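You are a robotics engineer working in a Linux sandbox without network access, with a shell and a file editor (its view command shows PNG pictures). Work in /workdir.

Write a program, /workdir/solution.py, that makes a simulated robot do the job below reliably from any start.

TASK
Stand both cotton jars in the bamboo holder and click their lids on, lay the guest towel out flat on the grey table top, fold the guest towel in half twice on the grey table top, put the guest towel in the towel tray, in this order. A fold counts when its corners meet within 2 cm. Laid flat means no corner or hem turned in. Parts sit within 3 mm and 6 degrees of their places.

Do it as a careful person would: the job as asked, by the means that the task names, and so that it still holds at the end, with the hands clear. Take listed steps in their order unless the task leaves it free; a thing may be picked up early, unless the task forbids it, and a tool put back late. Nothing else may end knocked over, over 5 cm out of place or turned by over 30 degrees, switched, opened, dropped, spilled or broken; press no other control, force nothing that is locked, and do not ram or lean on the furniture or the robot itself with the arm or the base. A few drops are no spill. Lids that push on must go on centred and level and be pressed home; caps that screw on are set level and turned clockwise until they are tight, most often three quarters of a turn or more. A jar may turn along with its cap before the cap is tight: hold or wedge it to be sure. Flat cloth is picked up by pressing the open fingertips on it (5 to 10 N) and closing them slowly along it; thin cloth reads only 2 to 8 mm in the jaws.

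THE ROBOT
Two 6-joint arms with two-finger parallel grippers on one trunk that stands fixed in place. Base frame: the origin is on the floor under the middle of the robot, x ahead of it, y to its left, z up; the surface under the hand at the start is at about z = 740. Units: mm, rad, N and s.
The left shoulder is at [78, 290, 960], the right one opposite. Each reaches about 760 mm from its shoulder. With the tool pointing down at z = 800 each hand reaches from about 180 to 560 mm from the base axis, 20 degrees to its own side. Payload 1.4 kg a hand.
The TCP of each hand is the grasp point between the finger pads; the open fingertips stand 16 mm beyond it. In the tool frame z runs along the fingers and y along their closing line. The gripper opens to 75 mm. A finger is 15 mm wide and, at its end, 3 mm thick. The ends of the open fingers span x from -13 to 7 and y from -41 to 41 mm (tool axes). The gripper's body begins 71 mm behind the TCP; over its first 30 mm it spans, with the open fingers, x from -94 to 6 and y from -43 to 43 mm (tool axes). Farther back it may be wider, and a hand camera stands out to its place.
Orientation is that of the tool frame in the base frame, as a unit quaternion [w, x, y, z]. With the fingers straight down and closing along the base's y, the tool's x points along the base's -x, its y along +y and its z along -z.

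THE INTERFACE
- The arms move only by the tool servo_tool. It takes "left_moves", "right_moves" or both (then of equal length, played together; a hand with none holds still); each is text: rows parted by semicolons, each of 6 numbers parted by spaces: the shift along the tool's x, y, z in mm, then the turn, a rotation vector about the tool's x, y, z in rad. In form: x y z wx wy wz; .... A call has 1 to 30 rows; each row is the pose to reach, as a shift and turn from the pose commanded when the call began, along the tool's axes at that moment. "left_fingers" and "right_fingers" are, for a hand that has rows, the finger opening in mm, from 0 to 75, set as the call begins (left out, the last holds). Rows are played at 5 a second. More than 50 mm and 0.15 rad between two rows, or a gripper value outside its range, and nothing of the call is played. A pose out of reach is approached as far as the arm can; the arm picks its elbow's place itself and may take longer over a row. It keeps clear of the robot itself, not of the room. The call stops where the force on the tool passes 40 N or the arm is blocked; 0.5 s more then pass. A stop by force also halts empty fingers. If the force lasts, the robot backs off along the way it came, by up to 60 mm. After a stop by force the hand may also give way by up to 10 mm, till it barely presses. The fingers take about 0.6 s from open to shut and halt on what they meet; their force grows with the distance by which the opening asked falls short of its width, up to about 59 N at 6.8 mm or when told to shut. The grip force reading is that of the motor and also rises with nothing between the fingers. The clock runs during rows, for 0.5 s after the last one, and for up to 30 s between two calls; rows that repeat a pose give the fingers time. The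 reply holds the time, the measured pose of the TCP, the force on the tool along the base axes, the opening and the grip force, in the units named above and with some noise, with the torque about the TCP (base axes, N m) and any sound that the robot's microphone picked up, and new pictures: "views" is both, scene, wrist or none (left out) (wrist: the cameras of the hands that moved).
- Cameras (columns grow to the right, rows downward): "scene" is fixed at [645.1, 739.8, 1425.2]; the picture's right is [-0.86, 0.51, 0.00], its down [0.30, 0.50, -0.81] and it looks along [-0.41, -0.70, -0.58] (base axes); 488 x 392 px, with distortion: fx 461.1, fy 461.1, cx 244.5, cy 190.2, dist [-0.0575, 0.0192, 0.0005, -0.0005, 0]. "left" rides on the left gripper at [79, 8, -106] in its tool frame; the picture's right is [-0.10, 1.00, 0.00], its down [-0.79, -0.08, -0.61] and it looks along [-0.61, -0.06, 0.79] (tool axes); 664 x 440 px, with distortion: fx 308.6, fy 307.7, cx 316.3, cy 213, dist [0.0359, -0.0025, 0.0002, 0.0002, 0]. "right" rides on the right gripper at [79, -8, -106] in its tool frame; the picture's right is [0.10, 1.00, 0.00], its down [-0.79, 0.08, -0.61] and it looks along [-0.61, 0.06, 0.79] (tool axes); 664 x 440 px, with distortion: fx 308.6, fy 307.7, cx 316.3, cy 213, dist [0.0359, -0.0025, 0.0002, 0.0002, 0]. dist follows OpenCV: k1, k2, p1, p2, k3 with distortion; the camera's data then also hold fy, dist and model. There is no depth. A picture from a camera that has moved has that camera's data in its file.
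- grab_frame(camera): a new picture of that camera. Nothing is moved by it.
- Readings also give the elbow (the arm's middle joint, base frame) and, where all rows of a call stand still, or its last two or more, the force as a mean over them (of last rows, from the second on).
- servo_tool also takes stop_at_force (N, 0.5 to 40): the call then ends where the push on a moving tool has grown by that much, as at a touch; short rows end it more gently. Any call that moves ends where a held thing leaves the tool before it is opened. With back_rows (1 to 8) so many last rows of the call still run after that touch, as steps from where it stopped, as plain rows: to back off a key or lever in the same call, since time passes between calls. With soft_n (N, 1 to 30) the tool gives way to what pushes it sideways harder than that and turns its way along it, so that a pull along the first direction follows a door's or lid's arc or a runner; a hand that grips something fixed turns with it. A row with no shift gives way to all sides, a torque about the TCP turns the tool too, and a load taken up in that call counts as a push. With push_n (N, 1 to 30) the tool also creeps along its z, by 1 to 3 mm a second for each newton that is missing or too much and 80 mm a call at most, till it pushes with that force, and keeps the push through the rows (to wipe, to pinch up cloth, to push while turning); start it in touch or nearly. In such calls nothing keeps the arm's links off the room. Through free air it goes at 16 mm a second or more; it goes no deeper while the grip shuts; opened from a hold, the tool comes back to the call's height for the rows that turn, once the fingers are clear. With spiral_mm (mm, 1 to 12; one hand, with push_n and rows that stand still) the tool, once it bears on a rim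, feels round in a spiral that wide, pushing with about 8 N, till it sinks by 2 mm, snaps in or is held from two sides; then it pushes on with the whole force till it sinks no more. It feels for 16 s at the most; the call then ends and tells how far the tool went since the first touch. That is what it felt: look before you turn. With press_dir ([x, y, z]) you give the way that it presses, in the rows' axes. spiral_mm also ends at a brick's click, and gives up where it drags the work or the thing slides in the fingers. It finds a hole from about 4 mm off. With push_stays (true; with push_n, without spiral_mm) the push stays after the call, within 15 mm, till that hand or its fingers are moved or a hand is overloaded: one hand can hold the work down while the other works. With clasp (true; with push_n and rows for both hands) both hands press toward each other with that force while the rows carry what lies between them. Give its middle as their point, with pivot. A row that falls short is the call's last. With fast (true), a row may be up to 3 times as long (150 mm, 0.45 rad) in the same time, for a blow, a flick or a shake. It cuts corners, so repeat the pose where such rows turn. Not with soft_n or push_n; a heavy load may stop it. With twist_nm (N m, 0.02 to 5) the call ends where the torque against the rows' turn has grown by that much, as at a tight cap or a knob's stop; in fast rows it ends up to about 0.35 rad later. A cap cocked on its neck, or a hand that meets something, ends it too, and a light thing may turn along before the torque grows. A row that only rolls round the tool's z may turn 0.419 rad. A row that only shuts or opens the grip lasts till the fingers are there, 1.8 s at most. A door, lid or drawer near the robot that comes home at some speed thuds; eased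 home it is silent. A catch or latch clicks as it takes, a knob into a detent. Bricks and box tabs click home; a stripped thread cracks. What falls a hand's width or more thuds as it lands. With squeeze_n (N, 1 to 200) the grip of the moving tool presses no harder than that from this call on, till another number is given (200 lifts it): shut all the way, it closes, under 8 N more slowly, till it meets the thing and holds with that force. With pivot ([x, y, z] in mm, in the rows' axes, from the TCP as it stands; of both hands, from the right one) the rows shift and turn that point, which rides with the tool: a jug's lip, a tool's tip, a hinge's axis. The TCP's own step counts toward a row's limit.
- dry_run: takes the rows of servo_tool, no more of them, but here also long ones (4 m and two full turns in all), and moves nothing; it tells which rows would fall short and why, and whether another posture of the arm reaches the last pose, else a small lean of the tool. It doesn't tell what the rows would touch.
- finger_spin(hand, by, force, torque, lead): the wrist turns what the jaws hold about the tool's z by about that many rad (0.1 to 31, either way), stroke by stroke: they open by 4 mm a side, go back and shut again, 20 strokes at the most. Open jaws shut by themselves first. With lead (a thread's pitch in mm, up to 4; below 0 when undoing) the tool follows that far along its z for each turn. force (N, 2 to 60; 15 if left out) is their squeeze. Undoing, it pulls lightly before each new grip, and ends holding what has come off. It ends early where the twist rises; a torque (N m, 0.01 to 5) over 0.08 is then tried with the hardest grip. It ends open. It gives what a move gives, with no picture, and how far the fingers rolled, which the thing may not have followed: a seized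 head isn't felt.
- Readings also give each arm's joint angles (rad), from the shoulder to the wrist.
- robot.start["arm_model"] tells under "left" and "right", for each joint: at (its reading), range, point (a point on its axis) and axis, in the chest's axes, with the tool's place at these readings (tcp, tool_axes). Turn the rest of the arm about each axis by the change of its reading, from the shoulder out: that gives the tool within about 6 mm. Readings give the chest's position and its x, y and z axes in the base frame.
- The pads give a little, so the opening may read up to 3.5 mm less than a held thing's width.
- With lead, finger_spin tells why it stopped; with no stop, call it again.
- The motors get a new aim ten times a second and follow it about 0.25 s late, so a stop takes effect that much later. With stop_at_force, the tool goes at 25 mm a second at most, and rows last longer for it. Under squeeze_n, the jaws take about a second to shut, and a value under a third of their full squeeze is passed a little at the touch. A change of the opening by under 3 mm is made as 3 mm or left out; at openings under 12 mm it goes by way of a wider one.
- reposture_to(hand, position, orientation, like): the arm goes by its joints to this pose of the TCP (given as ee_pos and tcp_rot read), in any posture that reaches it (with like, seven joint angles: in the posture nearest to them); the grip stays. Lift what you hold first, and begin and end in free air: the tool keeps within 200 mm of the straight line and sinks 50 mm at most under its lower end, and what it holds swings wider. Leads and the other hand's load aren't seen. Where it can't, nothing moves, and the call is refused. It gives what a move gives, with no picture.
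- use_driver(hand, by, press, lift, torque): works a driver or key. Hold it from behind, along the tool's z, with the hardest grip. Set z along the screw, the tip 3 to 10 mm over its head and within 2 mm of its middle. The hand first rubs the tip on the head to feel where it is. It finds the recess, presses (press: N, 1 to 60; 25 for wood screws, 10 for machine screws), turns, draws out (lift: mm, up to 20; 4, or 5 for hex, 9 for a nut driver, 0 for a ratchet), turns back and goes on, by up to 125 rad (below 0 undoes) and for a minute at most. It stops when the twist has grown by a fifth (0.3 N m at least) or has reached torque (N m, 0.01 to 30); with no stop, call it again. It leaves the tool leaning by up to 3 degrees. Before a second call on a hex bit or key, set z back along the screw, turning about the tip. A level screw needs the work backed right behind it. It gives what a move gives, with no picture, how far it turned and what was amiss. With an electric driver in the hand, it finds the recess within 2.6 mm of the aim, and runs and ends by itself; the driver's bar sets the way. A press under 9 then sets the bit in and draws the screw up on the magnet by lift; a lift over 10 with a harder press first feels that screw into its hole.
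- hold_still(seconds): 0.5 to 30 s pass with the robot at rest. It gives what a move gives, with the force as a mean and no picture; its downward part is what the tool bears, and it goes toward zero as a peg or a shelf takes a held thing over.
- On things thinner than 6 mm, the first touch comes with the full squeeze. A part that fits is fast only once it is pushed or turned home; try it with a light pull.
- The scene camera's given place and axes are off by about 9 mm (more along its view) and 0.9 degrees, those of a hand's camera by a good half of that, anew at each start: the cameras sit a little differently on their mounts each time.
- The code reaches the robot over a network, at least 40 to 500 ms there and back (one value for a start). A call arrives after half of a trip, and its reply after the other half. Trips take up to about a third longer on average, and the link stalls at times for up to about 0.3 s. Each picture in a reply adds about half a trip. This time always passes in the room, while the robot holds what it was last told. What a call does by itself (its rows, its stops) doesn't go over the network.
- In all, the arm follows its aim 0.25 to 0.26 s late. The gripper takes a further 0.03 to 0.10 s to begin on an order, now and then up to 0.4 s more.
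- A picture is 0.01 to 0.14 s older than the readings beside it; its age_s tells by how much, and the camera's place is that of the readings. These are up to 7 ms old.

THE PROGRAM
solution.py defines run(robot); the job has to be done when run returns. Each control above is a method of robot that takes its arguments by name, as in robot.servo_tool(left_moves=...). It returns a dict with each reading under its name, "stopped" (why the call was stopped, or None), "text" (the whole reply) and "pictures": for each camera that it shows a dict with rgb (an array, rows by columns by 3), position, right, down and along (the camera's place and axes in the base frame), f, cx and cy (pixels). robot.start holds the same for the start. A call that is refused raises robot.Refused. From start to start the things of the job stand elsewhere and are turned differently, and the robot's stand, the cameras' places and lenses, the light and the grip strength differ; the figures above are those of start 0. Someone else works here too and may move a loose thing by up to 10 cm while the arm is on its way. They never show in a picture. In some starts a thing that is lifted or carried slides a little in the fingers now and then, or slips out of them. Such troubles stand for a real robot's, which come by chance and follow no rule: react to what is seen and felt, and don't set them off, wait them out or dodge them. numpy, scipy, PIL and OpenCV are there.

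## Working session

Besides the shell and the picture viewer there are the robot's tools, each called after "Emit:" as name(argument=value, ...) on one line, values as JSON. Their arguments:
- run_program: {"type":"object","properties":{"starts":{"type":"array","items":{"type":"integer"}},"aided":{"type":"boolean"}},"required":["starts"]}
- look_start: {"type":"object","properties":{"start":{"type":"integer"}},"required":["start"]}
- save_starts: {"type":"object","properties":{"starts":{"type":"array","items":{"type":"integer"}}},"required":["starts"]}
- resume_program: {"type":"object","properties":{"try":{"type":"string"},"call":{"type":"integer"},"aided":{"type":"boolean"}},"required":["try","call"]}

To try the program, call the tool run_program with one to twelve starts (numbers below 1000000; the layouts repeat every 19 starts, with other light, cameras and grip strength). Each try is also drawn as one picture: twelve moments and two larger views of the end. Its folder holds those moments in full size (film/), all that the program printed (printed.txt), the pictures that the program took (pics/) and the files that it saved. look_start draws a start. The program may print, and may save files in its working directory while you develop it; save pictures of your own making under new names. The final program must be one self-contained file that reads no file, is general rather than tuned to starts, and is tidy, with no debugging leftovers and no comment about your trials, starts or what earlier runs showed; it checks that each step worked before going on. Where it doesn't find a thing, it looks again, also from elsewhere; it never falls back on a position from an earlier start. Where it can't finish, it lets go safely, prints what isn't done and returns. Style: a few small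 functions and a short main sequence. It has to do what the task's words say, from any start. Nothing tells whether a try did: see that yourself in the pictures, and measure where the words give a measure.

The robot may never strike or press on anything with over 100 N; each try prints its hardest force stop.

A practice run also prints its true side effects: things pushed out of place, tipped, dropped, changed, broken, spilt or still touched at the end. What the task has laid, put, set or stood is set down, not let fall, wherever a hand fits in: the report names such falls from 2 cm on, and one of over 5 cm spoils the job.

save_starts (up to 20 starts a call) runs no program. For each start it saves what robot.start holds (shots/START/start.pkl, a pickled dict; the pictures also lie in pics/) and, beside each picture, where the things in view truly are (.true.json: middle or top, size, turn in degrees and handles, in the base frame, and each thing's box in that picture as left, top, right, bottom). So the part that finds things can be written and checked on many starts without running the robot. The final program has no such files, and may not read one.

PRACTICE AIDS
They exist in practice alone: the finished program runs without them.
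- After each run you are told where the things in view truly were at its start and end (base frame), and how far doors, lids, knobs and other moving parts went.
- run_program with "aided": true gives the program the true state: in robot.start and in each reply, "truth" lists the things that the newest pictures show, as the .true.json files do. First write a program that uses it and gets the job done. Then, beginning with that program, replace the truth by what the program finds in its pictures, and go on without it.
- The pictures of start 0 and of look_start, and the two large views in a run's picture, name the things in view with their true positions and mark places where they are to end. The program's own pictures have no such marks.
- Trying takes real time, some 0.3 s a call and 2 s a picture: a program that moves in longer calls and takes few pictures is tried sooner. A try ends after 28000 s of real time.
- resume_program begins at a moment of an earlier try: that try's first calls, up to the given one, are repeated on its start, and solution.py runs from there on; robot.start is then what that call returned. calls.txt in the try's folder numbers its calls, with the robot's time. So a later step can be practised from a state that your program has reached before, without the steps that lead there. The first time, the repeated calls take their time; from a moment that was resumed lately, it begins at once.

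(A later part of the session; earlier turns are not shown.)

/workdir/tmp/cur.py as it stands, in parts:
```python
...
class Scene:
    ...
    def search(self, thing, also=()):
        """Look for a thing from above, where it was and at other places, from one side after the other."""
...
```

Emit:
run_program(starts=[115,117,122,129,130,116,118,120,123,125,127,131], aided=true)

```text
start 115: the program ran to its end; ended at 1452 s after 584 calls; force stops 0; side effects: none; picture: runs/102_start115/film.png
truly, at the start (base frame, mm): bamboo holder middle [661.0, -259.0, 750.0], turned -36.0 degrees; cotton bud jar middle [356.0, -96.0, 775.0], turned 7.0 degrees; cotton pad jar middle [633.0, 7.0, 775.0], turned 111.0 degrees; bamboo lid middle [517.0, 49.0, 754.0], turned 102.0 degrees; bamboo lid middle [570.0, 180.0, 754.0], turned 22.0 degrees; guest towel middle [300.0, -327.0, 757.0], its own corners [[257.0, -285.0, 743.0], [216.0, -403.0, 743.0], [480.0, -371.0, 743.0], [268.0, -199.0, 752.0]], 37% lying open; grey table top top [380.0, -380.0, 740.0], turned -135.0 degrees
truly, at the end (base frame, mm): bamboo holder middle [659.0, -259.0, 750.0], turned -36.0 degrees; cotton bud jar middle [626.0, -234.0, 783.0], turned -22.0 degrees; cotton pad jar middle [694.0, -284.0, 783.0], turned 84.0 degrees; bamboo lid middle [694.0, -284.0, 826.0], turned 66.0 degrees; bamboo lid middle [626.0, -234.0, 826.0], turned -31.0 degrees; guest towel middle [557.0, -173.0, 753.0], its own corners [[474.0, 30.0, 743.0], [588.0, 1.0, 743.0], [699.0, -358.0, 748.0], [566.0, -160.0, 763.0]], 39% lying open; grey table top top [380.0, -380.0, 740.0], turned -135.0 degrees; towel tray middle [7.0, -543.0, 752.0], turned -135.0 degrees
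Not done: the towel ().
Not done: putting the holder back (the holder is not to be found).
calls 585 clock 1451.6 real 3030

start 117: the program ran to its end; ended at 362 s after 119 calls; force stops 0; side effects: none; picture: runs/102_start117/film.png
truly, at the start (base frame, mm): bamboo holder middle [528.0, -135.0, 750.0], turned -165.0 degrees; cotton bud jar middle [588.0, 68.0, 775.0], turned 72.0 degrees; cotton pad jar middle [691.0, -86.0, 775.0], turned -125.0 degrees; bamboo lid middle [336.0, -29.0, 754.0], turned -161.0 degrees; bamboo lid middle [383.0, 39.0, 754.0], turned -58.0 degrees; guest towel middle [315.0, -297.0, 758.0], its own corners [[265.0, -260.0, 743.0], [259.0, -389.0, 743.0], [493.0, -296.0, 743.0], [232.0, -220.0, 779.0]], 31% lying open; grey table top top [380.0, -380.0, 740.0], turned -135.0 degrees; towel tray middle [9.0, -540.0, 752.0], turned -135.0 degrees
truly, at the end (base frame, mm): bamboo holder middle [525.0, -137.0, 750.0], turned -165.0 degrees; cotton bud jar middle [566.0, -125.0, 783.0], turned 54.0 degrees; cotton pad jar middle [484.0, -148.0, 783.0], turned -153.0 degrees; bamboo lid middle [566.0, -125.0, 826.0], turned 171.0 degrees; bamboo lid middle [484.0, -148.0, 826.0], turned -84.0 degrees; guest towel middle [315.0, -297.0, 758.0], its own corners [[265.0, -260.0, 743.0], [259.0, -389.0, 743.0], [493.0, -296.0, 743.0], [232.0, -220.0, 779.0]], 31% lying open; grey table top top [380.0, -380.0, 740.0], turned -135.0 degrees; towel tray middle [10.0, -544.0, 752.0], turned -135.0 degrees
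Not done: the towel (there is no room on the table to lay the towel out).
calls 120 clock 362.3 real 854

start 122: the program ran to its end; ended at 1601 s after 636 calls; force stops 0; side effects: none; picture: runs/102_start122/film.png
truly, at the start (base frame, mm): bamboo holder middle [527.0, -88.0, 750.0], turned 139.0 degrees; cotton bud jar middle [695.0, -165.0, 775.0], turned 123.0 degrees; cotton pad jar middle [430.0, 44.0, 775.0], turned 41.0 degrees; bamboo lid middle [619.0, -56.0, 754.0], turned 118.0 degrees; bamboo lid middle [545.0, 174.0, 754.0], turned 5.0 degrees; guest towel middle [336.0, -300.0, 758.0], its own corners [[303.0, -246.0, 743.0], [251.0, -368.0, 743.0], [497.0, -365.0, 743.0], [298.0, -191.0, 776.0]], 33% lying open; grey table top top [416.0, -345.0, 740.0], turned -135.0 degrees; towel tray middle [45.0, -504.0, 752.0], turned -135.0 degrees
truly, at the end (base frame, mm): bamboo holder middle [522.0, -98.0, 750.0], turned 123.0 degrees; cotton bud jar middle [499.0, -63.0, 783.0], turned 136.0 degrees; cotton pad jar middle [546.0, -133.0, 783.0], turned 1.0 degrees; bamboo lid middle [499.0, -63.0, 826.0], turned 112.0 degrees; bamboo lid middle [546.0, -133.0, 826.0], turned -36.0 degrees; guest towel middle [473.0, -237.0, 749.0], its own corners [[642.0, -404.0, 745.0], [348.0, -413.0, 750.0], [386.0, -51.0, 748.0], [462.0, -43.0, 763.0]], 62% lying open; grey table top top [416.0, -345.0, 740.0], turned -135.0 degrees; towel tray middle [41.0, -510.0, 752.0], turned -134.0 degrees
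Not done: the towel ().
Not done: putting the holder back (the holder is not to be found).
calls 637 clock 1600.9 real 3325

start 129: the program ran to its end; ended at 1500 s after 551 calls; force stops 0; side effects: none; picture: runs/102_start129/film.png
truly, at the start (base frame, mm): bamboo holder middle [680.0, 36.0, 750.0], turned -77.0 degrees; cotton bud jar middle [397.0, 246.0, 775.0], turned -120.0 degrees; cotton pad jar middle [372.0, 142.0, 775.0], turned -106.0 degrees; bamboo lid middle [351.0, 371.0, 754.0], turned 48.0 degrees; bamboo lid middle [297.0, 113.0, 754.0], turned 91.0 degrees; guest towel middle [505.0, -171.0, 758.0], its own corners [[441.0, -168.0, 743.0], [499.0, -283.0, 743.0], [655.0, -65.0, 743.0], [392.0, -120.0, 764.0]], 34% lying open; grey table top top [588.0, -150.0, 740.0], turned -90.0 degrees; tray top [438.0, -525.0, 746.0], turned -90.0 degrees
truly, at the end (base frame, mm): bamboo holder middle [686.0, 24.0, 750.0], turned -76.0 degrees; cotton bud jar middle [696.0, -17.0, 783.0], turned -118.0 degrees; cotton pad jar middle [676.0, 65.0, 783.0], turned -75.0 degrees; bamboo lid middle [676.0, 65.0, 826.0], turned -34.0 degrees; bamboo lid middle [696.0, -17.0, 826.0], turned 76.0 degrees; guest towel middle [519.0, 15.0, 751.0], its own corners [[389.0, -92.0, 743.0], [513.0, -185.0, 745.0], [574.0, 199.0, 749.0], [575.0, 213.0, 745.0]], 44% lying open; grey table top top [588.0, -150.0, 740.0], turned -90.0 degrees; tray top [437.0, -525.0, 746.0], turned -89.0 degrees; towel tray middle [437.0, -525.0, 752.0], turned -89.0 degrees
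Not done: the towel ().
calls 552 clock 1500.1 real 2937

start 130: the program ran to its end; ended at 1493 s after 575 calls; force stops 0; side effects: none; picture: runs/102_start130/film.png
truly, at the start (base frame, mm): bamboo holder middle [714.0, 41.0, 750.0], turned -174.0 degrees; cotton bud jar middle [523.0, 13.0, 775.0], turned 166.0 degrees; cotton pad jar middle [363.0, 129.0, 775.0], turned -152.0 degrees; bamboo lid middle [268.0, 195.0, 754.0], turned -102.0 degrees; bamboo lid middle [394.0, -55.0, 754.0], turned 27.0 degrees; guest towel middle [489.0, -247.0, 759.0], its own corners [[423.0, -239.0, 743.0], [491.0, -357.0, 743.0], [631.0, -153.0, 743.0], [375.0, -214.0, 770.0]], 31% lying open; grey table top top [588.0, -250.0, 740.0], turned -90.0 degrees; tray top [438.0, -625.0, 746.0], turned -90.0 degrees
truly, at the end (base frame, mm): bamboo holder middle [716.0, 49.0, 750.0], turned -172.0 degrees; cotton bud jar middle [757.0, 55.0, 783.0], turned 166.0 degrees; cotton pad jar middle [674.0, 43.0, 783.0], turned -145.0 degrees; bamboo lid middle [674.0, 43.0, 826.0], turned -55.0 degrees; bamboo lid middle [757.0, 55.0, 826.0], turned 57.0 degrees; guest towel middle [515.0, 7.0, 748.0], its own corners [[393.0, 193.0, 748.0], [493.0, 148.0, 748.0], [456.0, -178.0, 752.0], [496.0, -190.0, 743.0]], 55% lying open; grey table top top [588.0, -250.0, 740.0], turned -90.0 degrees; tray top [447.0, -619.0, 746.0], turned -88.0 degrees; towel tray middle [447.0, -619.0, 752.0], turned -88.0 degrees
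Not done: the towel ().
calls 576 clock 1493.3 real 3053

start 116: the program ran to its end; ended at 1489 s after 567 calls; force stops 0; side effects: none; picture: runs/102_start116/film.png
truly, at the start (base frame, mm): bamboo holder middle [498.0, 174.0, 750.0], turned 20.0 degrees; cotton bud jar middle [340.0, 205.0, 775.0], turned 112.0 degrees; cotton pad jar middle [276.0, 378.0, 775.0], turned 85.0 degrees; bamboo lid middle [457.0, 432.0, 754.0], turned 118.0 degrees; bamboo lid middle [314.0, 112.0, 754.0], turned 47.0 degrees; guest towel middle [356.0, -110.0, 758.0], its own corners [[307.0, -137.0, 743.0], [416.0, -202.0, 743.0], [403.0, 61.0, 743.0], [247.0, -154.0, 773.0]], 33% lying open; grey table top top [538.0, -100.0, 740.0], turned -90.0 degrees; tray top [388.0, -475.0, 746.0], turned -90.0 degrees
truly, at the end (base frame, mm): bamboo holder middle [503.0, 168.0, 750.0], turned 2.0 degrees; cotton bud jar middle [546.0, 170.0, 783.0], turned 102.0 degrees; cotton pad jar middle [461.0, 166.0, 783.0], turned 31.0 degrees; bamboo lid middle [546.0, 170.0, 826.0], turned 72.0 degrees; bamboo lid middle [461.0, 166.0, 826.0], turned 63.0 degrees; guest towel middle [529.0, -85.0, 751.0], its own corners [[556.0, -336.0, 747.0], [383.0, -150.0, 743.0], [535.0, 131.0, 743.0], [422.0, -3.0, 744.0]], 46% lying open; grey table top top [538.0, -100.0, 740.0], turned -90.0 degrees; tray top [388.0, -475.0, 746.0], turned -90.0 degrees; towel tray middle [388.0, -475.0, 752.0], turned -90.0 degrees
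Not done: the towel ().
Not done: putting the holder back (the holder would not slide).
calls 568 clock 1488.6 real 3060

start 118: the program ran to its end; ended at 1335 s after 519 calls; force stops 0; side effects: none; picture: runs/102_start118/film.png
truly, at the start (base frame, mm): bamboo holder middle [536.0, 234.0, 750.0], turned 49.0 degrees; cotton bud jar middle [436.0, 80.0, 775.0], turned -23.0 degrees; cotton pad jar middle [416.0, -7.0, 775.0], turned 83.0 degrees; bamboo lid middle [277.0, 77.0, 754.0], turned -22.0 degrees; bamboo lid middle [291.0, 166.0, 754.0], turned 78.0 degrees; guest towel middle [448.0, -186.0, 758.0], its own corners [[393.0, -193.0, 743.0], [462.0, -296.0, 743.0], [579.0, -62.0, 743.0], [335.0, -179.0, 771.0]], 32% lying open; grey table top top [538.0, -200.0, 740.0], turned -90.0 degrees; tray top [388.0, -575.0, 746.0], turned -90.0 degrees
truly, at the end (base frame, mm): bamboo holder middle [536.0, 234.0, 750.0], turned 49.0 degrees; cotton bud jar middle [563.0, 267.0, 783.0], turned 3.0 degrees; cotton pad jar middle [508.0, 201.0, 783.0], turned 112.0 degrees; bamboo lid middle [563.0, 267.0, 826.0], turned 30.0 degrees; bamboo lid middle [508.0, 201.0, 826.0], turned 95.0 degrees; guest towel middle [400.0, -568.0, 758.0], its own corners [[512.0, -623.0, 761.0], [499.0, -623.0, 771.0], [508.0, -622.0, 749.0], [513.0, -617.0, 755.0]], 27% lying open; grey table top top [538.0, -200.0, 740.0], turned -90.0 degrees; tray top [392.0, -573.0, 746.0], turned -88.0 degrees; towel tray middle [392.0, -573.0, 752.0], turned -88.0 degrees
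The job is done.
calls 520 clock 1334.8 real 2581

start 120: the program ran to its end; ended at 1082 s after 485 calls; force stops 0; side effects: none; picture: runs/102_start120/film.png
truly, at the start (base frame, mm): bamboo holder middle [365.0, 491.0, 750.0], turned -101.0 degrees; cotton bud jar middle [275.0, 342.0, 775.0], turned 148.0 degrees; cotton pad jar middle [501.0, 341.0, 775.0], turned 32.0 degrees; bamboo lid middle [197.0, 539.0, 754.0], turned 78.0 degrees; bamboo lid middle [366.0, 319.0, 754.0], turned 154.0 degrees; guest towel middle [395.0, 82.0, 759.0], its own corners [[336.0, 62.0, 743.0], [441.0, -17.0, 743.0], [492.0, 230.0, 743.0], [284.0, 61.0, 779.0]], 31% lying open; grey table top top [488.0, 100.0, 740.0], turned -90.0 degrees; tray top [338.0, -275.0, 746.0], turned -90.0 degrees; towel tray middle [338.0, -275.0, 752.0], turned -90.0 degrees
truly, at the end (base frame, mm): bamboo holder middle [365.0, 491.0, 750.0], turned -101.0 degrees; cotton bud jar middle [372.0, 533.0, 783.0], turned 173.0 degrees; cotton pad jar middle [356.0, 448.0, 783.0], turned 37.0 degrees; bamboo lid middle [356.0, 448.0, 826.0], turned 59.0 degrees; bamboo lid middle [372.0, 533.0, 826.0], turned -174.0 degrees; guest towel middle [347.0, -265.0, 758.0], its own corners [[454.0, -326.0, 749.0], [460.0, -319.0, 754.0], [461.0, -316.0, 762.0], [448.0, -317.0, 771.0]], 27% lying open; grey table top top [488.0, 100.0, 740.0], turned -90.0 degrees; tray top [340.0, -279.0, 746.0], turned -88.0 degrees; towel tray middle [340.0, -279.0, 752.0], turned -88.0 degrees
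The job is done.
calls 486 clock 1081.7 real 2382

start 123: the program ran to its end; ended at 1391 s after 586 calls; force stops 0; side effects: none; picture: runs/102_start123/film.png
truly, at the start (base frame, mm): bamboo holder middle [525.0, 292.0, 750.0], turned -91.0 degrees; cotton bud jar middle [339.0, 170.0, 775.0], turned 154.0 degrees; cotton pad jar middle [630.0, 260.0, 775.0], turned 59.0 degrees; bamboo lid middle [412.0, 359.0, 754.0], turned -68.0 degrees; bamboo lid middle [436.0, 237.0, 754.0], turned -45.0 degrees; guest towel middle [453.0, -78.0, 759.0], its own corners [[406.0, -113.0, 743.0], [519.0, -169.0, 743.0], [523.0, 89.0, 743.0], [333.0, -101.0, 762.0]], 35% lying open; grey table top top [588.0, -50.0, 740.0], turned -90.0 degrees; tray top [438.0, -425.0, 746.0], turned -90.0 degrees
truly, at the end (base frame, mm): bamboo holder middle [531.0, 299.0, 750.0], turned -89.0 degrees; cotton bud jar middle [530.0, 256.0, 783.0], turned -171.0 degrees; cotton pad jar middle [530.0, 343.0, 783.0], turned 85.0 degrees; bamboo lid middle [530.0, 256.0, 826.0], turned -68.0 degrees; bamboo lid middle [530.0, 343.0, 826.0], turned -29.0 degrees; guest towel middle [414.0, 134.0, 756.0], its own corners [[445.0, 253.0, 743.0], [479.0, 177.0, 743.0], [452.0, 242.0, 754.0], [451.0, 253.0, 748.0]], 26% lying open; grey table top top [588.0, -50.0, 740.0], turned -90.0 degrees; tray top [438.0, -425.0, 746.0], turned -90.0 degrees; towel tray middle [438.0, -425.0, 752.0], turned -90.0 degrees
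Not done: the towel ().
calls 587 clock 1390.5 real 2957

start 125: the program ran to its end; ended at 1396 s after 640 calls; force stops 0; side effects: none; picture: runs/102_start125/film.png
truly, at the start (base frame, mm): bamboo holder middle [607.0, 335.0, 750.0], turned 56.0 degrees; cotton bud jar middle [273.0, 422.0, 775.0], turned -51.0 degrees; cotton pad jar middle [416.0, 393.0, 775.0], turned -167.0 degrees; bamboo lid middle [342.0, 190.0, 754.0], turned -106.0 degrees; bamboo lid middle [313.0, 319.0, 754.0], turned -6.0 degrees; guest towel middle [460.0, -5.0, 759.0], its own corners [[412.0, -36.0, 743.0], [526.0, -90.0, 743.0], [503.0, 169.0, 743.0], [350.0, -48.0, 770.0]], 31% lying open; grey table top top [538.0, 0.0, 740.0], turned -90.0 degrees; tray top [388.0, -375.0, 746.0], turned -90.0 degrees; towel tray middle [388.0, -375.0, 752.0], turned -90.0 degrees
truly, at the end (base frame, mm): bamboo holder middle [611.0, 346.0, 750.0], turned 54.0 degrees; cotton bud jar middle [586.0, 311.0, 783.0], turned -114.0 degrees; cotton pad jar middle [635.0, 381.0, 783.0], turned -179.0 degrees; bamboo lid middle [635.0, 381.0, 826.0], turned -65.0 degrees; bamboo lid middle [586.0, 311.0, 826.0], turned -57.0 degrees; guest towel middle [557.0, -36.0, 751.0], its own corners [[432.0, 9.0, 750.0], [620.0, 187.0, 743.0], [425.0, -77.0, 743.0], [516.0, -200.0, 743.0]], 47% lying open; grey table top top [538.0, 0.0, 740.0], turned -90.0 degrees; tray top [388.0, -375.0, 746.0], turned -90.0 degrees; towel tray middle [388.0, -375.0, 752.0], turned -90.0 degrees
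Not done: the towel ().
calls 641 clock 1395.8 real 3051

start 127: the program ran to its end; ended at 805 s after 291 calls; force stops 2, the hardest at 40 N; side effects: none; picture: runs/102_start127/film.png
truly, at the start (base frame, mm): bamboo holder middle [537.0, 235.0, 750.0], turned 77.0 degrees; cotton bud jar middle [445.0, 381.0, 775.0], turned -2.0 degrees; cotton pad jar middle [394.0, 156.0, 775.0], turned -144.0 degrees; bamboo lid middle [290.0, 52.0, 754.0], turned 165.0 degrees; bamboo lid middle [236.0, 148.0, 754.0], turned -130.0 degrees; guest towel middle [436.0, -98.0, 758.0], its own corners [[379.0, -95.0, 743.0], [422.0, -212.0, 743.0], [588.0, 24.0, 743.0], [330.0, -61.0, 778.0]], 36% lying open; grey table top top [538.0, -100.0, 740.0], turned -90.0 degrees; tray top [388.0, -475.0, 746.0], turned -90.0 degrees; towel tray middle [388.0, -475.0, 752.0], turned -90.0 degrees
truly, at the end (base frame, mm): bamboo holder middle [539.0, 243.0, 750.0], turned 77.0 degrees; cotton bud jar middle [529.0, 200.0, 783.0], turned -26.0 degrees; cotton pad jar middle [548.0, 284.0, 783.0], turned -124.0 degrees; bamboo lid middle [548.0, 284.0, 826.0], turned -136.0 degrees; bamboo lid middle [529.0, 200.0, 826.0], turned -58.0 degrees; guest towel middle [394.0, -467.0, 758.0], its own corners [[500.0, -527.0, 749.0], [506.0, -522.0, 754.0], [506.0, -521.0, 760.0], [493.0, -522.0, 775.0]], 27% lying open; grey table top top [538.0, -100.0, 740.0], turned -90.0 degrees; tray top [388.0, -473.0, 746.0], turned -89.0 degrees; towel tray middle [388.0, -473.0, 752.0], turned -89.0 degrees
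The job is done.
calls 292 clock 805.0 real 1520

start 131: the program ran to its end; ended at 1276 s after 566 calls; force stops 0; side effects: none; picture: runs/102_start131/film.png
truly, at the start (base frame, mm): bamboo holder middle [502.0, 500.0, 750.0], turned -74.0 degrees; cotton bud jar middle [475.0, 239.0, 775.0], turned 97.0 degrees; cotton pad jar middle [337.0, 282.0, 775.0], turned 61.0 degrees; bamboo lid middle [599.0, 256.0, 754.0], turned -35.0 degrees; bamboo lid middle [280.0, 175.0, 754.0], turned -79.0 degrees; guest towel middle [404.0, 33.0, 758.0], its own corners [[347.0, 11.0, 743.0], [436.0, -78.0, 743.0], [520.0, 171.0, 743.0], [295.0, 40.0, 780.0]], 35% lying open; grey table top top [538.0, 0.0, 740.0], turned -90.0 degrees; tray top [388.0, -375.0, 746.0], turned -90.0 degrees; towel tray middle [388.0, -375.0, 752.0], turned -90.0 degrees
truly, at the end (base frame, mm): bamboo holder middle [502.0, 500.0, 750.0], turned -74.0 degrees; cotton bud jar middle [514.0, 458.0, 783.0], turned 125.0 degrees; cotton pad jar middle [489.0, 540.0, 783.0], turned 95.0 degrees; bamboo lid middle [489.0, 540.0, 826.0], turned -1.0 degrees; bamboo lid middle [514.0, 458.0, 826.0], turned 1.0 degrees; guest towel middle [542.0, 45.0, 753.0], its own corners [[520.0, 87.0, 743.0], [547.0, 285.0, 754.0], [588.0, -103.0, 786.0], [421.0, -158.0, 749.0]], 40% lying open; grey table top top [538.0, 0.0, 740.0], turned -90.0 degrees; tray top [390.0, -373.0, 746.0], turned -88.0 degrees; towel tray middle [390.0, -373.0, 752.0], turned -88.0 degrees
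Not done: the towel ().
calls 567 clock 1276.3 real 2927
```

```bash
cd /workdir; cat > tmp/t81.py <<'EOF'
import sys,glob,re
for d in sorted(glob.glob('/workdir/runs/%s*'%sys.argv[1])):
    out=[];n=0;hem=0
    for l in open(d+'/dbg.txt'):
        k,_,t=l.partition(' ')
        if t.startswith('ROUND'): n+=1; hem+= 'False' not in t
        elif t.startswith('station'):
            if n: out.append('r%d(h%d)'%(n,hem)); n=hem=0
            out.append('\n   %s ST'%k)
        elif t.startswith(('FOLD','TRAY','APART','no ','too high','SUCCESS','berth','STOPPED','JAM')):
            if n: out.append('r%d(h%d)'%(n,hem)); n=hem=0
            out.append(('A%.0f'%float(t.split()[1])) if t.startswith('APART') else t.strip()[:14])
            pend=t.startswith(('FOLD','TRAY'))
        elif t.startswith('box') and out and out[-1].startswith(('FOLD','TRAY')):
            m=re.search(r'\[([\d. ]+)\] fill ([\d.]+).*short (\d+) (\d+) long (\d+) (\d+) diag (\d+) (\d+)',t)
            g=m.groups(); tr=list(map(int,g[2:]))
            out.append('<%s f%s true %s>'%(' '.join('%.0f'%float(x) for x in g[0].split()),g[1],tr[:2] if out[-1]=='FOLD1' else max(tr)))
    if n: out.append('r%d(h%d)'%(n,hem))
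    s=d.split('start')[-1]
    print(s,'L%d'%(int(s)%19),' '.join(out))
EOF
python3 tmp/t81.py 102
```

```text
115 L1 
   [103] ST 
   [103] ST r4(h2) FOLD1 <429 153 f0.93 true [14, 17]> A18 A13 FOLD2 <323 154 f0.82 true 298> 
   [217] ST r7(h2) FOLD1 <431 151 f0.91 true [15, 15]> A16 A3 FOLD2 <217 165 f0.90 true 26> A23 
   [397] ST r3(h2) FOLD1 <429 156 f0.92 true [17, 11]> A11 A18 FOLD2 <327 197 f0.67 true 272> 
   [511] ST r1(h0)
116 L2 
   [76] ST 
   [84] ST r4(h3) FOLD1 <440 153 f0.90 true [12, 10]> A11 A3 JAM 2 stopped  FOLD2 <208 158 f0.94 true 21> A9 A54 
   [188] ST r10(h7) FOLD1 <425 158 f0.90 true [16, 10]> A19 A3 FOLD2 <212 164 f0.90 true 158> A11 A52 
   [410] ST r5(h1)
117 L3 
   [104] ST
118 L4 
   [73] ST 
   [73] ST r7(h3) FOLD1 <427 155 f0.92 true [25, 13]> A26 
   [199] ST r5(h2) FOLD1 <433 157 f0.90 true [11, 18]> A12 A16 JAM 2 stopped  FOLD2 <216 156 f0.94 true 17> A18 
   [346] ST r3(h2) FOLD1 <425 153 f0.95 true [8, 11]> A9 A3 FOLD2 <217 156 f0.97 true 12> A8 A5 berth 0.0 325  TRAY <213 156 f0.95 true 15> A13 A6 SUCCESS
120 L6 
   [80] ST 
   [80] ST r5(h2) FOLD1 <428 156 f0.90 true [4, 23]> A22 
   [215] ST r8(h3) FOLD1 <428 156 f0.91 true [10, 12]> A12 A11 JAM 2 stopped  FOLD2 <216 154 f0.96 true 11> A12 A4 berth 0.0 325  TRAY <218 152 f0.94 true 13> A16 A9 SUCCESS
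122 L8 
   [89] ST 
   [99] ST r3(h1) no fit [False, r1(h1) FOLD1 <424 156 f0.91 true [7, 5]> A8 A6 FOLD2 <214 162 f0.95 true 13> A13 A9 berth -51.6 32 JAM 3 stopped  TRAY <215 155 f0.92 true 22> A21 
   [290] ST r10(h2) FOLD1 <425 154 f0.94 true [6, 13]> A12 A2 FOLD2 <338 182 f0.73 true 281> 
   [573] ST
123 L9 
   [86] ST 
   [94] ST r6(h2) no fit [True,  r2(h2) FOLD1 <440 153 f0.91 true [17, 25]> A26 
   [242] ST r2(h0) STOPPED {'stop r5(h3) FOLD1 <439 156 f0.89 true [12, 23]> A24 
   [371] ST r7(h2) FOLD1 <424 158 f0.88 true [15, 18]> A17 A3 FOLD2 <214 157 f0.95 true 19> A17 
   [557] ST
125 L11 
   [82] ST 
   [90] ST r4(h3) FOLD1 <436 155 f0.91 true [12, 11]> A11 A11 FOLD2 <214 156 f0.94 true 16> A17 
   [192] ST r4(h2) FOLD1 <438 158 f0.88 true [14, 17]> A15 A16 FOLD2 <216 158 f0.95 true 18> A20 
   [365] ST STOPPED {'righ r5(h2) FOLD1 <427 154 f0.93 true [11, 10]> A11 A13 FOLD2 <220 156 f0.93 true 17> A18 
   [544] ST r1(h0)
127 L13 
   [76] ST 
   [84] ST r5(h2) no fit [True,  r2(h2) FOLD1 <436 156 f0.90 true [9, 15]> A15 A2 FOLD2 <218 156 f0.93 true 11> A12 A2 berth 0.0 325  JAM 2 stopped  JAM 4 stopped  TRAY <216 151 f0.95 true 13> A15 A2 SUCCESS
129 L15 
   [180] ST 
   [188] ST r4(h3) FOLD1 <444 156 f0.88 true [14, 14]> A12 A14 FOLD2 <212 155 f0.95 true 16> A11 A2 berth 0.0 325  TRAY <213 149 f0.95 true 22> A17 
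   [336] ST r6(h2) FOLD1 <446 157 f0.88 true [14, 18]> A17 A14 FOLD2 <210 161 f0.93 true 18> A19 
   [512] ST
130 L16 
   [97] ST 
   [105] ST r6(h2) FOLD1 <436 154 f0.91 true [10, 12]> A12 A2 FOLD2 <218 154 f0.94 true 14> A15 A4 berth 0.0 325  TRAY <214 153 f0.96 true 17> A2 
   [310] ST r2(h2) FOLD1 <440 157 f0.88 true [13, 15]> A13 A14 JAM 2 stopped  FOLD2 <212 158 f0.96 true 13> A9 A9 berth 0.0 325  JAM 3 stopped  TRAY <220 163 f0.93 true 25> A19 
   [447] ST r2(h0)
131 L17 
   [76] ST 
   [76] ST r4(h2) FOLD1 <444 156 f0.88 true [18, 18]> A19 A17 FOLD2 <214 158 f0.94 true 23> A22 
   [189] ST STOPPED {'righ r7(h2) FOLD1 <436 155 f0.89 true [13, 16]> A14 A3 JAM 2 stopped  FOLD2 <216 159 f0.96 true 17> A16 A18 berth 0.0 325  JAM 3 stopped  TRAY <218 158 f0.93 true 21> A22 
   [484] ST r2(h0)
```

```bash
cd /workdir; cat dev/lay4.py; cat dev/phase.py; python3 dev/lay4.py 102
```

```text
"""fold and drag: layers' offsets (u out of the open end, v out of the hems), layers by topology"""
import sys,glob,re,json,numpy as np
def rel(l): return np.array(json.loads(re.search(r'REL (\[\[.*?\]\])',l).group(1)),float)
def spread(P): return np.linalg.norm(P[:,None,:2]-P[:,:2],axis=-1).max()
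for d in sorted(sum([glob.glob('/workdir/runs/%s*'%r) for r in sys.argv[1:]],[])):
    try: L=open(d+'/dbg.txt').read().split('\n')
    except OSError: continue
    print(d.split('/')[-1],re.sub(r'[ ()]','',L[0])[10:60],'rounds',sum('ROUND' in l for l in L))
    st=None;ax=None;bey=''
    for l in L:
        t=l.split('] ',1)[-1]
        if t.startswith(('FOLD1','FOLD2','TRAY')): st=t[:5]
        if t.startswith('ROUND'): st=None
        if t.startswith('CORNER'): ax=np.array(json.loads('[['+t.split('[[')[1]))
        if t.startswith(('beyond','APART')): print('       ',re.sub(r'REL.*','',t))
        if t.startswith(('no ','STOPPED','SUCCESS')): print('     ',l[:100])
        if st and t.startswith('box'):
            P=rel(l);sides=re.search(r'\]\] (\[.*?\] fill ....)',l).group(1)
            if st=='FOLD1': print('   F1',l.split()[0],sides,re.search(r'short \d+ \d+',l).group(0));st=None;continue
            if st=='FOLD2': a=P[:,2].argmin();order=[a,a^1,(a^1)^3 if 0 else [3,2,1,0][a^1],[3,2,1,0][a]]
            Q=P[order];Q=np.c_[-(Q-Q[0])[:,:2]@ax.T,Q[:,2]]
            print('  ',st[:2]+st[-1],l.split()[0],sides,str(Q.round().astype(int).tolist()).replace(' ',''),'max %.0f'%spread(P),bey if st=='TRAY' else '');st=None
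"""pair distances (L1-L2, L3-L4, L1-L4, L2-L3, max) through the drag"""
import sys,glob,re,json,numpy as np
def rel(l): return np.array(json.loads(re.search(r'REL (\[\[.*?\]\])',l).group(1)),float)
for d in sorted(sum([glob.glob('/workdir/runs/%s*'%r) for r in sys.argv[1:]],[])):
    st=None;out=''
    for l in open(d+'/dbg.txt'):
        t=l.split('] ',1)[-1]
        if t.startswith('FOLD2'): st='F2'
        if t.startswith('TRAY'): st='T'
        if t.startswith('ROUND'): st=None
        if st and t.startswith(('box','leans','swung','down')) and 'REL' in l:
            P=rel(l)
            if st=='F2' and t.startswith('box'): a=P[:,2].argmin();order=[a,a^1,[3,2,1,0][a^1],[3,2,1,0][a]];out='%s:%s'%(d.split('start')[-1],l.split()[0])
            Q=P[order,:2];D=np.linalg.norm(Q[:,None]-Q,axis=-1)
            out+=' | %s %2.0f %2.0f %2.0f %2.0f'%(t[:4],D[0,1],D[2,3],D[0,3],D[1,2])
            if t.startswith('swung'): out+=' op'+t.split()[1]
            if st=='T':
                if D.max()<30: print(out)
                st=None
102_start115 eenjarright[50.29.2.]1.7 rounds 15
   F1 [191] [428.9 153.1] fill 0.93 short 14 17
        APART 17.734148
        APART 13.453624
   FO2 [217] [323. 154.] fill 0.82 [[0,0,3],[6,-10,13],[-59,-12,16],[-269,-125,28]] max 299 
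   F1 [368] [430.6 151.4] fill 0.91 short 15 15
        APART 15.890248
        APART 2.9154758
   FO2 [394] [217.3 165. ] fill 0.90 [[0,0,3],[10,0,8],[-9,7,15],[-15,1,22]] max 26 
        APART 23.16247
   F1 [485] [429.  155.9] fill 0.92 short 17 11
        APART 10.793516
        APART 17.804493
   FO2 [511] [326.7 196.9] fill 0.67 [[0,0,3],[209,-17,18],[272,-11,9],[265,-4,6]] max 272 
102_start116 itejarleft[10.-18.1-12.8]0.6 rounds 19
   F1 [156] [439.8 153. ] fill 0.90 short 12 10
        APART 11.423659
        APART 2.828427
   FO2 [183] [208. 158.] fill 0.94 [[0,0,3],[9,-4,10],[-12,-5,18],[4,-13,24]] max 21 
        APART 8.860023
        APART 53.781967
   F1 [379] [425.2 158. ] fill 0.90 short 16 10
        APART 18.668154
        APART 2.5495098
   FO2 [405] [211.7 164.1] fill 0.90 [[0,0,3],[10,-1,10],[-125,-82,13],[3,6,13]] max 158 
        APART 10.630146
        APART 51.79286
102_start117 itejarright[50.35.118.9]1.7 rounds 0
102_start118 itejarleft[20.-29.7-3.4]0.7 rounds 15
   F1 [196] [427. 155.] fill 0.92 short 25 13
        APART 26.24881
   F1 [316] [432.9 157. ] fill 0.90 short 11 18
        APART 12.0415945
        APART 16.324827
   FO2 [343] [215.5 156.5] fill 0.94 [[0,0,3],[12,-12,8],[10,-1,11],[-5,-8,26]] max 17 
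        APART 17.67767
   F1 [429] [424.8 153.1] fill 0.95 short 8 11
        APART 9.219544
        APART 2.5495098
   FO2 [455] [216.8 156.1] fill 0.97 [[0,0,3],[9,-2,9],[7,3,16],[-3,-2,25]] max 12 
        APART 8.276473
        APART 4.527693
   TRY [507] [213.  156.3] fill 0.95 [[0,0,9],[6,-4,15],[4,2,21],[-9,0,31]] max 15 
        APART 12.747549
        APART 5.700877
        beyond -21.7 middle [ 6.5 -9.2] turn -6.2
      [512] SUCCESS
102_start120 itejarleft[0.10.336.]0.0 rounds 13
   F1 [212] [427.8 156.3] fill 0.90 short 4 23
        APART 21.82888
   F1 [407] [427.7 155.8] fill 0.91 short 10 12
        APART 11.597413
        APART 10.700467
   FO2 [433] [216. 154.] fill 0.96 [[0,0,3],[7,-7,8],[9,-6,15],[-1,-11,28]] max 11 
        APART 12.020815
        APART 3.6055512
   TRY [473] [218.4 151.6] fill 0.94 [[0,0,9],[7,-6,14],[8,-9,22],[-5,-10,31]] max 13 
        APART 15.508062
        APART 8.514693
        beyond -14.7 middle [15.4 -9.6] turn -6.0
      [478] SUCCESS
102_start122 eenjarright[20.42.619.9]0.9 rounds 14
      [176] no fit [False, True]
   F1 [217] [423.9 156.4] fill 0.91 short 7 5
        APART 8.062258
        APART 5.700877
   FO2 [241] [213.7 161.6] fill 0.95 [[0,0,3],[5,-2,9],[6,4,15],[-5,-3,22]] max 13 
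        APART 12.747549
        APART 9.300538
   TRY [288] [214.9 155. ] fill 0.92 [[0,0,9],[2,-2,15],[2,2,21],[-19,-1,28]] max 22 
        APART 20.651876
        beyond -18.6 middle [  8.8 -11.3] turn -7.1
   F1 [548] [424.6 153.9] fill 0.94 short 6 13
        APART 12.349089
        APART 1.5811388
   FO2 [573] [337.7 182.5] fill 0.73 [[0,0,3],[216,-16,24],[281,-12,9],[276,-11,4]] max 281 
102_start123 itejarleft[10.-25.5-6.4]0.3 rounds 22
      [192] no fit [True, False]
   F1 [239] [439.8 153. ] fill 0.91 short 17 25
        APART 25.612497
      [275] STOPPED {'stopped in row 6 (left hand)': 'the held thing left the tool; the commanded pose is 
   F1 [368] [439.1 155.6] fill 0.89 short 12 23
        APART 23.600847
   F1 [528] [423.6 158. ] fill 0.88 short 15 18
        APART 16.807735
        APART 2.9154758
   FO2 [554] [213.8 156.6] fill 0.95 [[0,0,3],[9,12,7],[10,16,13],[-7,11,22]] max 19 
        APART 17.392527
102_start125 eenjarleft[30.16.18.]1.0 rounds 14
   F1 [163] [436.  154.8] fill 0.91 short 12 11
        APART 10.511898
        APART 11.423659
   FO2 [189] [213.7 155.5] fill 0.94 [[0,0,3],[10,-7,7],[12,-3,19],[-4,-7,29]] max 16 
        APART 17.10263
   F1 [336] [437.7 157.9] fill 0.88 short 14 17
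        APART 14.916434
        APART 15.811388
   FO2 [362] [216.1 158. ] fill 0.95 [[0,0,4],[11,-9,9],[9,-2,13],[-7,-9,31]] max 18 
        APART 19.608671
      [381] STOPPED {'right hand out of reach, approached as far as the arm can': 'row 5 (row 5: the arm w
   F1 [515] [427.1 154.1] fill 0.93 short 11 10
        APART 10.606602
        APART 12.529964
   FO2 [541] [219.5 156. ] fill 0.93 [[0,0,3],[9,-6,10],[14,-7,17],[-2,-12,26]] max 17 
        APART 17.84657
102_start127 eenjarleft[10.-23.1-2.8]0.5 rounds 7
      [156] no fit [True, False]
   F1 [201] [435.8 155.8] fill 0.90 short 9 15
        APART 14.57738
        APART 1.5811388
   FO2 [227] [218.  155.8] fill 0.93 [[0,0,3],[8,-4,8],[7,-4,14],[-2,-8,31]] max 11 
        APART 12.020815
        APART 2.236068
   TRY [272] [215.5 150.6] fill 0.95 [[0,0,9],[7,-4,14],[7,-5,20],[-6,-6,35]] max 13 
        APART 14.508618
        APART 2.236068
        beyond -21.0 middle [ 8.2 -6.5] turn -6.5
      [276] SUCCESS
102_start129 itejarleft[50.-38.7-19.6]2.4 rounds 10
   F1 [257] [443.5 156.4] fill 0.88 short 14 14
        APART 12.020815
        APART 13.892444
   FO2 [283] [212.5 155.2] fill 0.95 [[0,0,3],[10,-6,9],[6,-2,16],[-6,-7,23]] max 16 
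        APART 11.423659
        APART 1.5811388
   TRY [334] [213.  149.2] fill 0.95 [[0,0,10],[5,-7,14],[4,-3,21],[-17,-3,29]] max 22 
        APART 17.392527
        beyond -21.9 middle [-10.9 -16.8] turn 4.4
   F1 [483] [445.5 157.4] fill 0.88 short 14 18
        APART 17.0
        APART 13.892444
   FO2 [509] [209.8 160.8] fill 0.93 [[0,0,3],[11,-7,8],[7,2,19],[-6,-11,38]] max 18 
        APART 18.721645
102_start130 itejarleft[50.-17.1-23.5]2.0 rounds 10
   F1 [236] [436.1 154.2] fill 0.91 short 10 12
        APART 11.768602
        APART 1.5811388
   FO2 [262] [217.6 154.3] fill 0.94 [[0,0,3],[9,-4,8],[7,-3,15],[-4,-9,31]] max 14 
        APART 14.713939
        APART 3.6055512
   TRY [308] [214.3 152.9] fill 0.96 [[0,0,9],[7,-7,14],[5,-7,21],[-10,-8,36]] max 17 
        APART 1.5811388
        beyond -12.9 middle [ 12.2 -12.3] turn -9.1
   F1 [369] [440.2 156.6] fill 0.88 short 13 15
        APART 13.28533
        APART 14.142136
   FO2 [399] [212.2 158.1] fill 0.96 [[0,0,3],[7,-11,9],[9,0,15],[-2,-2,23]] max 13 
        APART 8.514693
        APART 8.602325
   TRY [445] [219.8 163.3] fill 0.93 [[0,0,10],[4,-9,15],[5,2,19],[-15,7,28]] max 25 
        APART 18.601076
        beyond -17.3 middle [ -4.9 -12.1] turn 6.0
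102_start131 eenjarleft[10.-3.630.]0.3 rounds 13
   F1 [160] [444.  156.2] fill 0.88 short 18 18
        APART 18.867962
        APART 17.029387
   FO2 [186] [214.4 158. ] fill 0.94 [[0,0,3],[13,-10,9],[15,0,12],[-6,-10,21]] max 23 
        APART 21.691011
      [205] STOPPED {'right hand out of reach, approached as far as the arm can': 'row 4 (row 4: the arm w
   F1 [413] [435.9 154.9] fill 0.89 short 13 16
        APART 14.230249
        APART 2.5495098
   FO2 [440] [215.9 158.7] fill 0.96 [[0,0,3],[12,-2,8],[14,6,14],[-2,-1,26]] max 17 
        APART 16.446884
        APART 18.343937
   TRY [481] [218.5 158.2] fill 0.93 [[0,0,9],[6,0,15],[8,7,19],[-13,7,30]] max 21 
        APART 21.552261
        beyond -18.7 middle [  1.9 -16.8] turn 0.2
```

```bash
cd /workdir; cat > dev/phase2.py <<'EOF'
"""layers' offsets from L1 (u,v) through the drag; F1 pair vectors"""
import sys,glob,re,json,numpy as np
def rel(l): return np.array(json.loads(re.search(r'REL (\[\[.*?\]\])',l).group(1)),float)
F1=[]
for d in sorted(sum([glob.glob('/workdir/runs/%s*'%r) for r in sys.argv[1:]],[])):
    st=None;out='';name=d.split('start')[-1]
    for l in open(d+'/dbg.txt'):
        t=l.split('] ',1)[-1]
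        if t.startswith('FOLD1'): st='F1'
        if t.startswith('FOLD2'): st='F2'
        if t.startswith('TRAY'): st='T'
        if t.startswith('ROUND'): st=None
        if t.startswith('CORNER') and st=='F2': ax=np.array(json.loads('[['+t.split('[[')[1]))
        if t.startswith('lifted'): lifted=' '.join(re.findall(r'tilt \S+ rest \S+ op \S+',t))
        if st=='F2' and t.startswith('JAM'): out+=' JAM'+t.split()[1]
        if st=='F1' and t.startswith('box'):
            P=rel(l);B=np.array(json.loads(re.search(r'box (\[\[.*?\]\])',t).group(1)));left=(B[0]-B[1])/np.linalg.norm(B[0]-B[1]);away=np.array([left[1],-left[0]])
            pr=sorted([(0,1),(2,3)],key=lambda p:-P[p[0],:2]@left);v=[]
            for p in pr:
                lo,hi=sorted(p,key=lambda k:P[k,2]);e=(P[hi]-P[lo])[:2];v+=[e@left,e@away,P[hi,2]]
            F1.append(v);print('F1',name,l.split()[0],np.round(v).astype(int),lifted);st=None
        if st in('F2','T') and t.startswith(('box','leans','swung','down')) and 'REL' in l:
            P=rel(l)
            if st=='F2' and t.startswith('box'): a=P[:,2].argmin();order=[a,a^1,[3,2,1,0][a^1],[3,2,1,0][a]];out='DR %s:%s'%(name,l.split()[0])
            if st=='T': print(out);st=None;continue
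            Q=P[order];Q=-(Q-Q[0])[1:,:2]@ax.T
            out+=' | %s %s'%(t[:4],str(Q.round().astype(int).tolist()).replace(' ','').replace('],[',' ')[2:-2])
            if t.startswith('leans'): out+=' '+lifted
F1=np.array(F1);print(F1.mean(0).round(1),F1.std(0).round(1))
EOF
python3 dev/phase2.py 102 100 | sort -s -k1,1
```

```text
DR 118:[455] | box  9,-2 7,3 -3,-2 | lean 9,-2 7,3 -5,-1 tilt 13 rest 3 op 8.3 | swun 6,-4 4,2 -8,1 | down 6,-5 4,1 -9,0
DR 120:[433] | box  7,-7 9,-6 -1,-11 | lean 7,-7 8,-7 -5,-11 tilt 13 rest 0 op 8.8 | swun 6,-7 8,-9 -5,-10 | down 6,-7 8,-10 -6,-10
DR 122:[241] | box  5,-2 6,4 -5,-3 JAM3 | lean 5,-2 5,4 -9,-2 tilt 15 rest 0 op 8.1 | swun 3,1 0,3 -11,-11 | down 4,1 0,3 -13,-14
DR 127:[227] | box  8,-4 7,-4 -2,-8 JAM2 JAM4 | lean 9,-4 8,-3 -2,-8 tilt 13 rest 1 op 8.6 | swun 7,-4 7,-5 -5,-5 | down 7,-4 7,-5 -5,-6
DR 129:[283] | box  10,-6 6,-2 -6,-7 | lean 10,-7 6,-3 -8,-7 tilt 13 rest 1 op 7.2 | swun 6,-6 4,-3 -16,-4 | down 5,-6 3,-3 -17,-4
DR 130:[262] | box  9,-4 7,-3 -4,-9 | lean 9,-4 6,-3 -7,-8 tilt 13 rest 2 op 8.5 | swun 6,-8 4,-7 -9,-7 | down 6,-8 4,-7 -11,-7
DR 130:[399] | box  7,-11 9,0 -2,-2 JAM3 | lean 8,-11 8,0 -7,2 tilt 13 rest 2 op 8.0 | swun 6,-9 5,2 -15,6 | down 6,-8 5,2 -15,6
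DR 131:[440] | box  12,-2 14,6 -2,-1 JAM3 | lean 11,-2 11,7 -5,0 tilt 13 rest 1 op 7.8 | swun 6,0 7,8 -12,6 | down 6,0 7,8 -13,6
F1 115 [191] [ 10 -10  12  16   6   9] tilt 5 rest 2 op 2.3 tilt 5 rest 1 op 2.7
F1 115 [368] [14 -4 12 13  6 12] tilt 5 rest 2 op 3.5 tilt 5 rest 0 op 2.3
F1 115 [485] [15 -8  8 11  3 13] tilt 5 rest 2 op 6.2 tilt 5 rest -0 op 2.3
F1 116 [156] [10 -4 10 11  4 11] tilt 5 rest 3 op 2.5 tilt 5 rest 5 op 3.4
F1 116 [379] [10  0 11 16  1 16] tilt 5 rest 2 op 2.5 tilt 5 rest 4 op 2.5
F1 118 [196] [12 -4 11 16 19 10] tilt 5 rest 2 op 2.8 tilt 5 rest 5 op 2.5
F1 118 [316] [ 12 -13   8   8   8  15] tilt 5 rest 1 op 3.0 tilt 5 rest 5 op 2.5
F1 118 [429] [11 -1 11  6  4 14] tilt 5 rest 2 op 2.8 tilt 5 rest 5 op 2.5
F1 120 [212] [ 2 -3 12 22  9 17] tilt 5 rest 2 op 2.7 tilt 5 rest 0 op 2.5
F1 120 [407] [ 8 -6 10 12  3 15] tilt 5 rest 2 op 2.5 tilt 5 rest 0 op 2.7
F1 122 [217] [ 4 -2 12  7  3 13] tilt 5 rest 1 op 2.6 tilt 5 rest -0 op 2.6
F1 122 [548] [ 6 -3  9 13  2 11] tilt 5 rest 1 op 2.6 tilt 5 rest -0 op 2.6
F1 123 [239] [15 -7  8 21 14 18] tilt 5 rest 2 op 3.4 tilt 5 rest 2 op 2.6
F1 123 [368] [10 -5 10 19 14 18] tilt 5 rest 1 op 2.6 tilt 5 rest 2 op 2.3
F1 123 [528] [ 8 13  9 17  6 18] tilt 5 rest 2 op 2.6 tilt 5 rest 1 op 2.3
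F1 125 [163] [10 -5  9 12  2 16] tilt 5 rest 2 op 2.5 tilt 5 rest 3 op 2.7
F1 125 [336] [12 -8  9 17  4 17] tilt 5 rest 2 op 2.5 tilt 5 rest 2 op 2.5
F1 125 [515] [ 9 -5 12 11  1 14] tilt 5 rest 3 op 2.5 tilt 5 rest 3 op 2.5
F1 127 [201] [ 9 -3 10 15  3 17] tilt 5 rest 1 op 2.6 tilt 5 rest 2 op 2.6
F1 129 [257] [11 -8  9 13  5 16] tilt 5 rest 3 op 2.6 tilt 5 rest 2 op 2.6
F1 129 [483] [12 -8  8 16  9 13] tilt 5 rest 2 op 2.6 tilt 5 rest 1 op 2.5
F1 130 [236] [10 -2  9 12  3 14] tilt 5 rest 1 op 2.6 tilt 5 rest 3 op 2.6
F1 130 [369] [  9 -10   9  14   4  13] tilt 5 rest 1 op 2.6 tilt 5 rest 3 op 2.5
F1 131 [160] [ 13 -12  11  16   9  16] tilt 5 rest 3 op 2.4 tilt 5 rest 2 op 2.4
F1 131 [413] [13 -2 11 16  5 14] tilt 5 rest 3 op 3.3 tilt 5 rest 2 op 2.4
[10.2 -4.8 10.  14.   5.8 14.4] [3.1 4.9 1.4 3.8 4.4 2.5]
```

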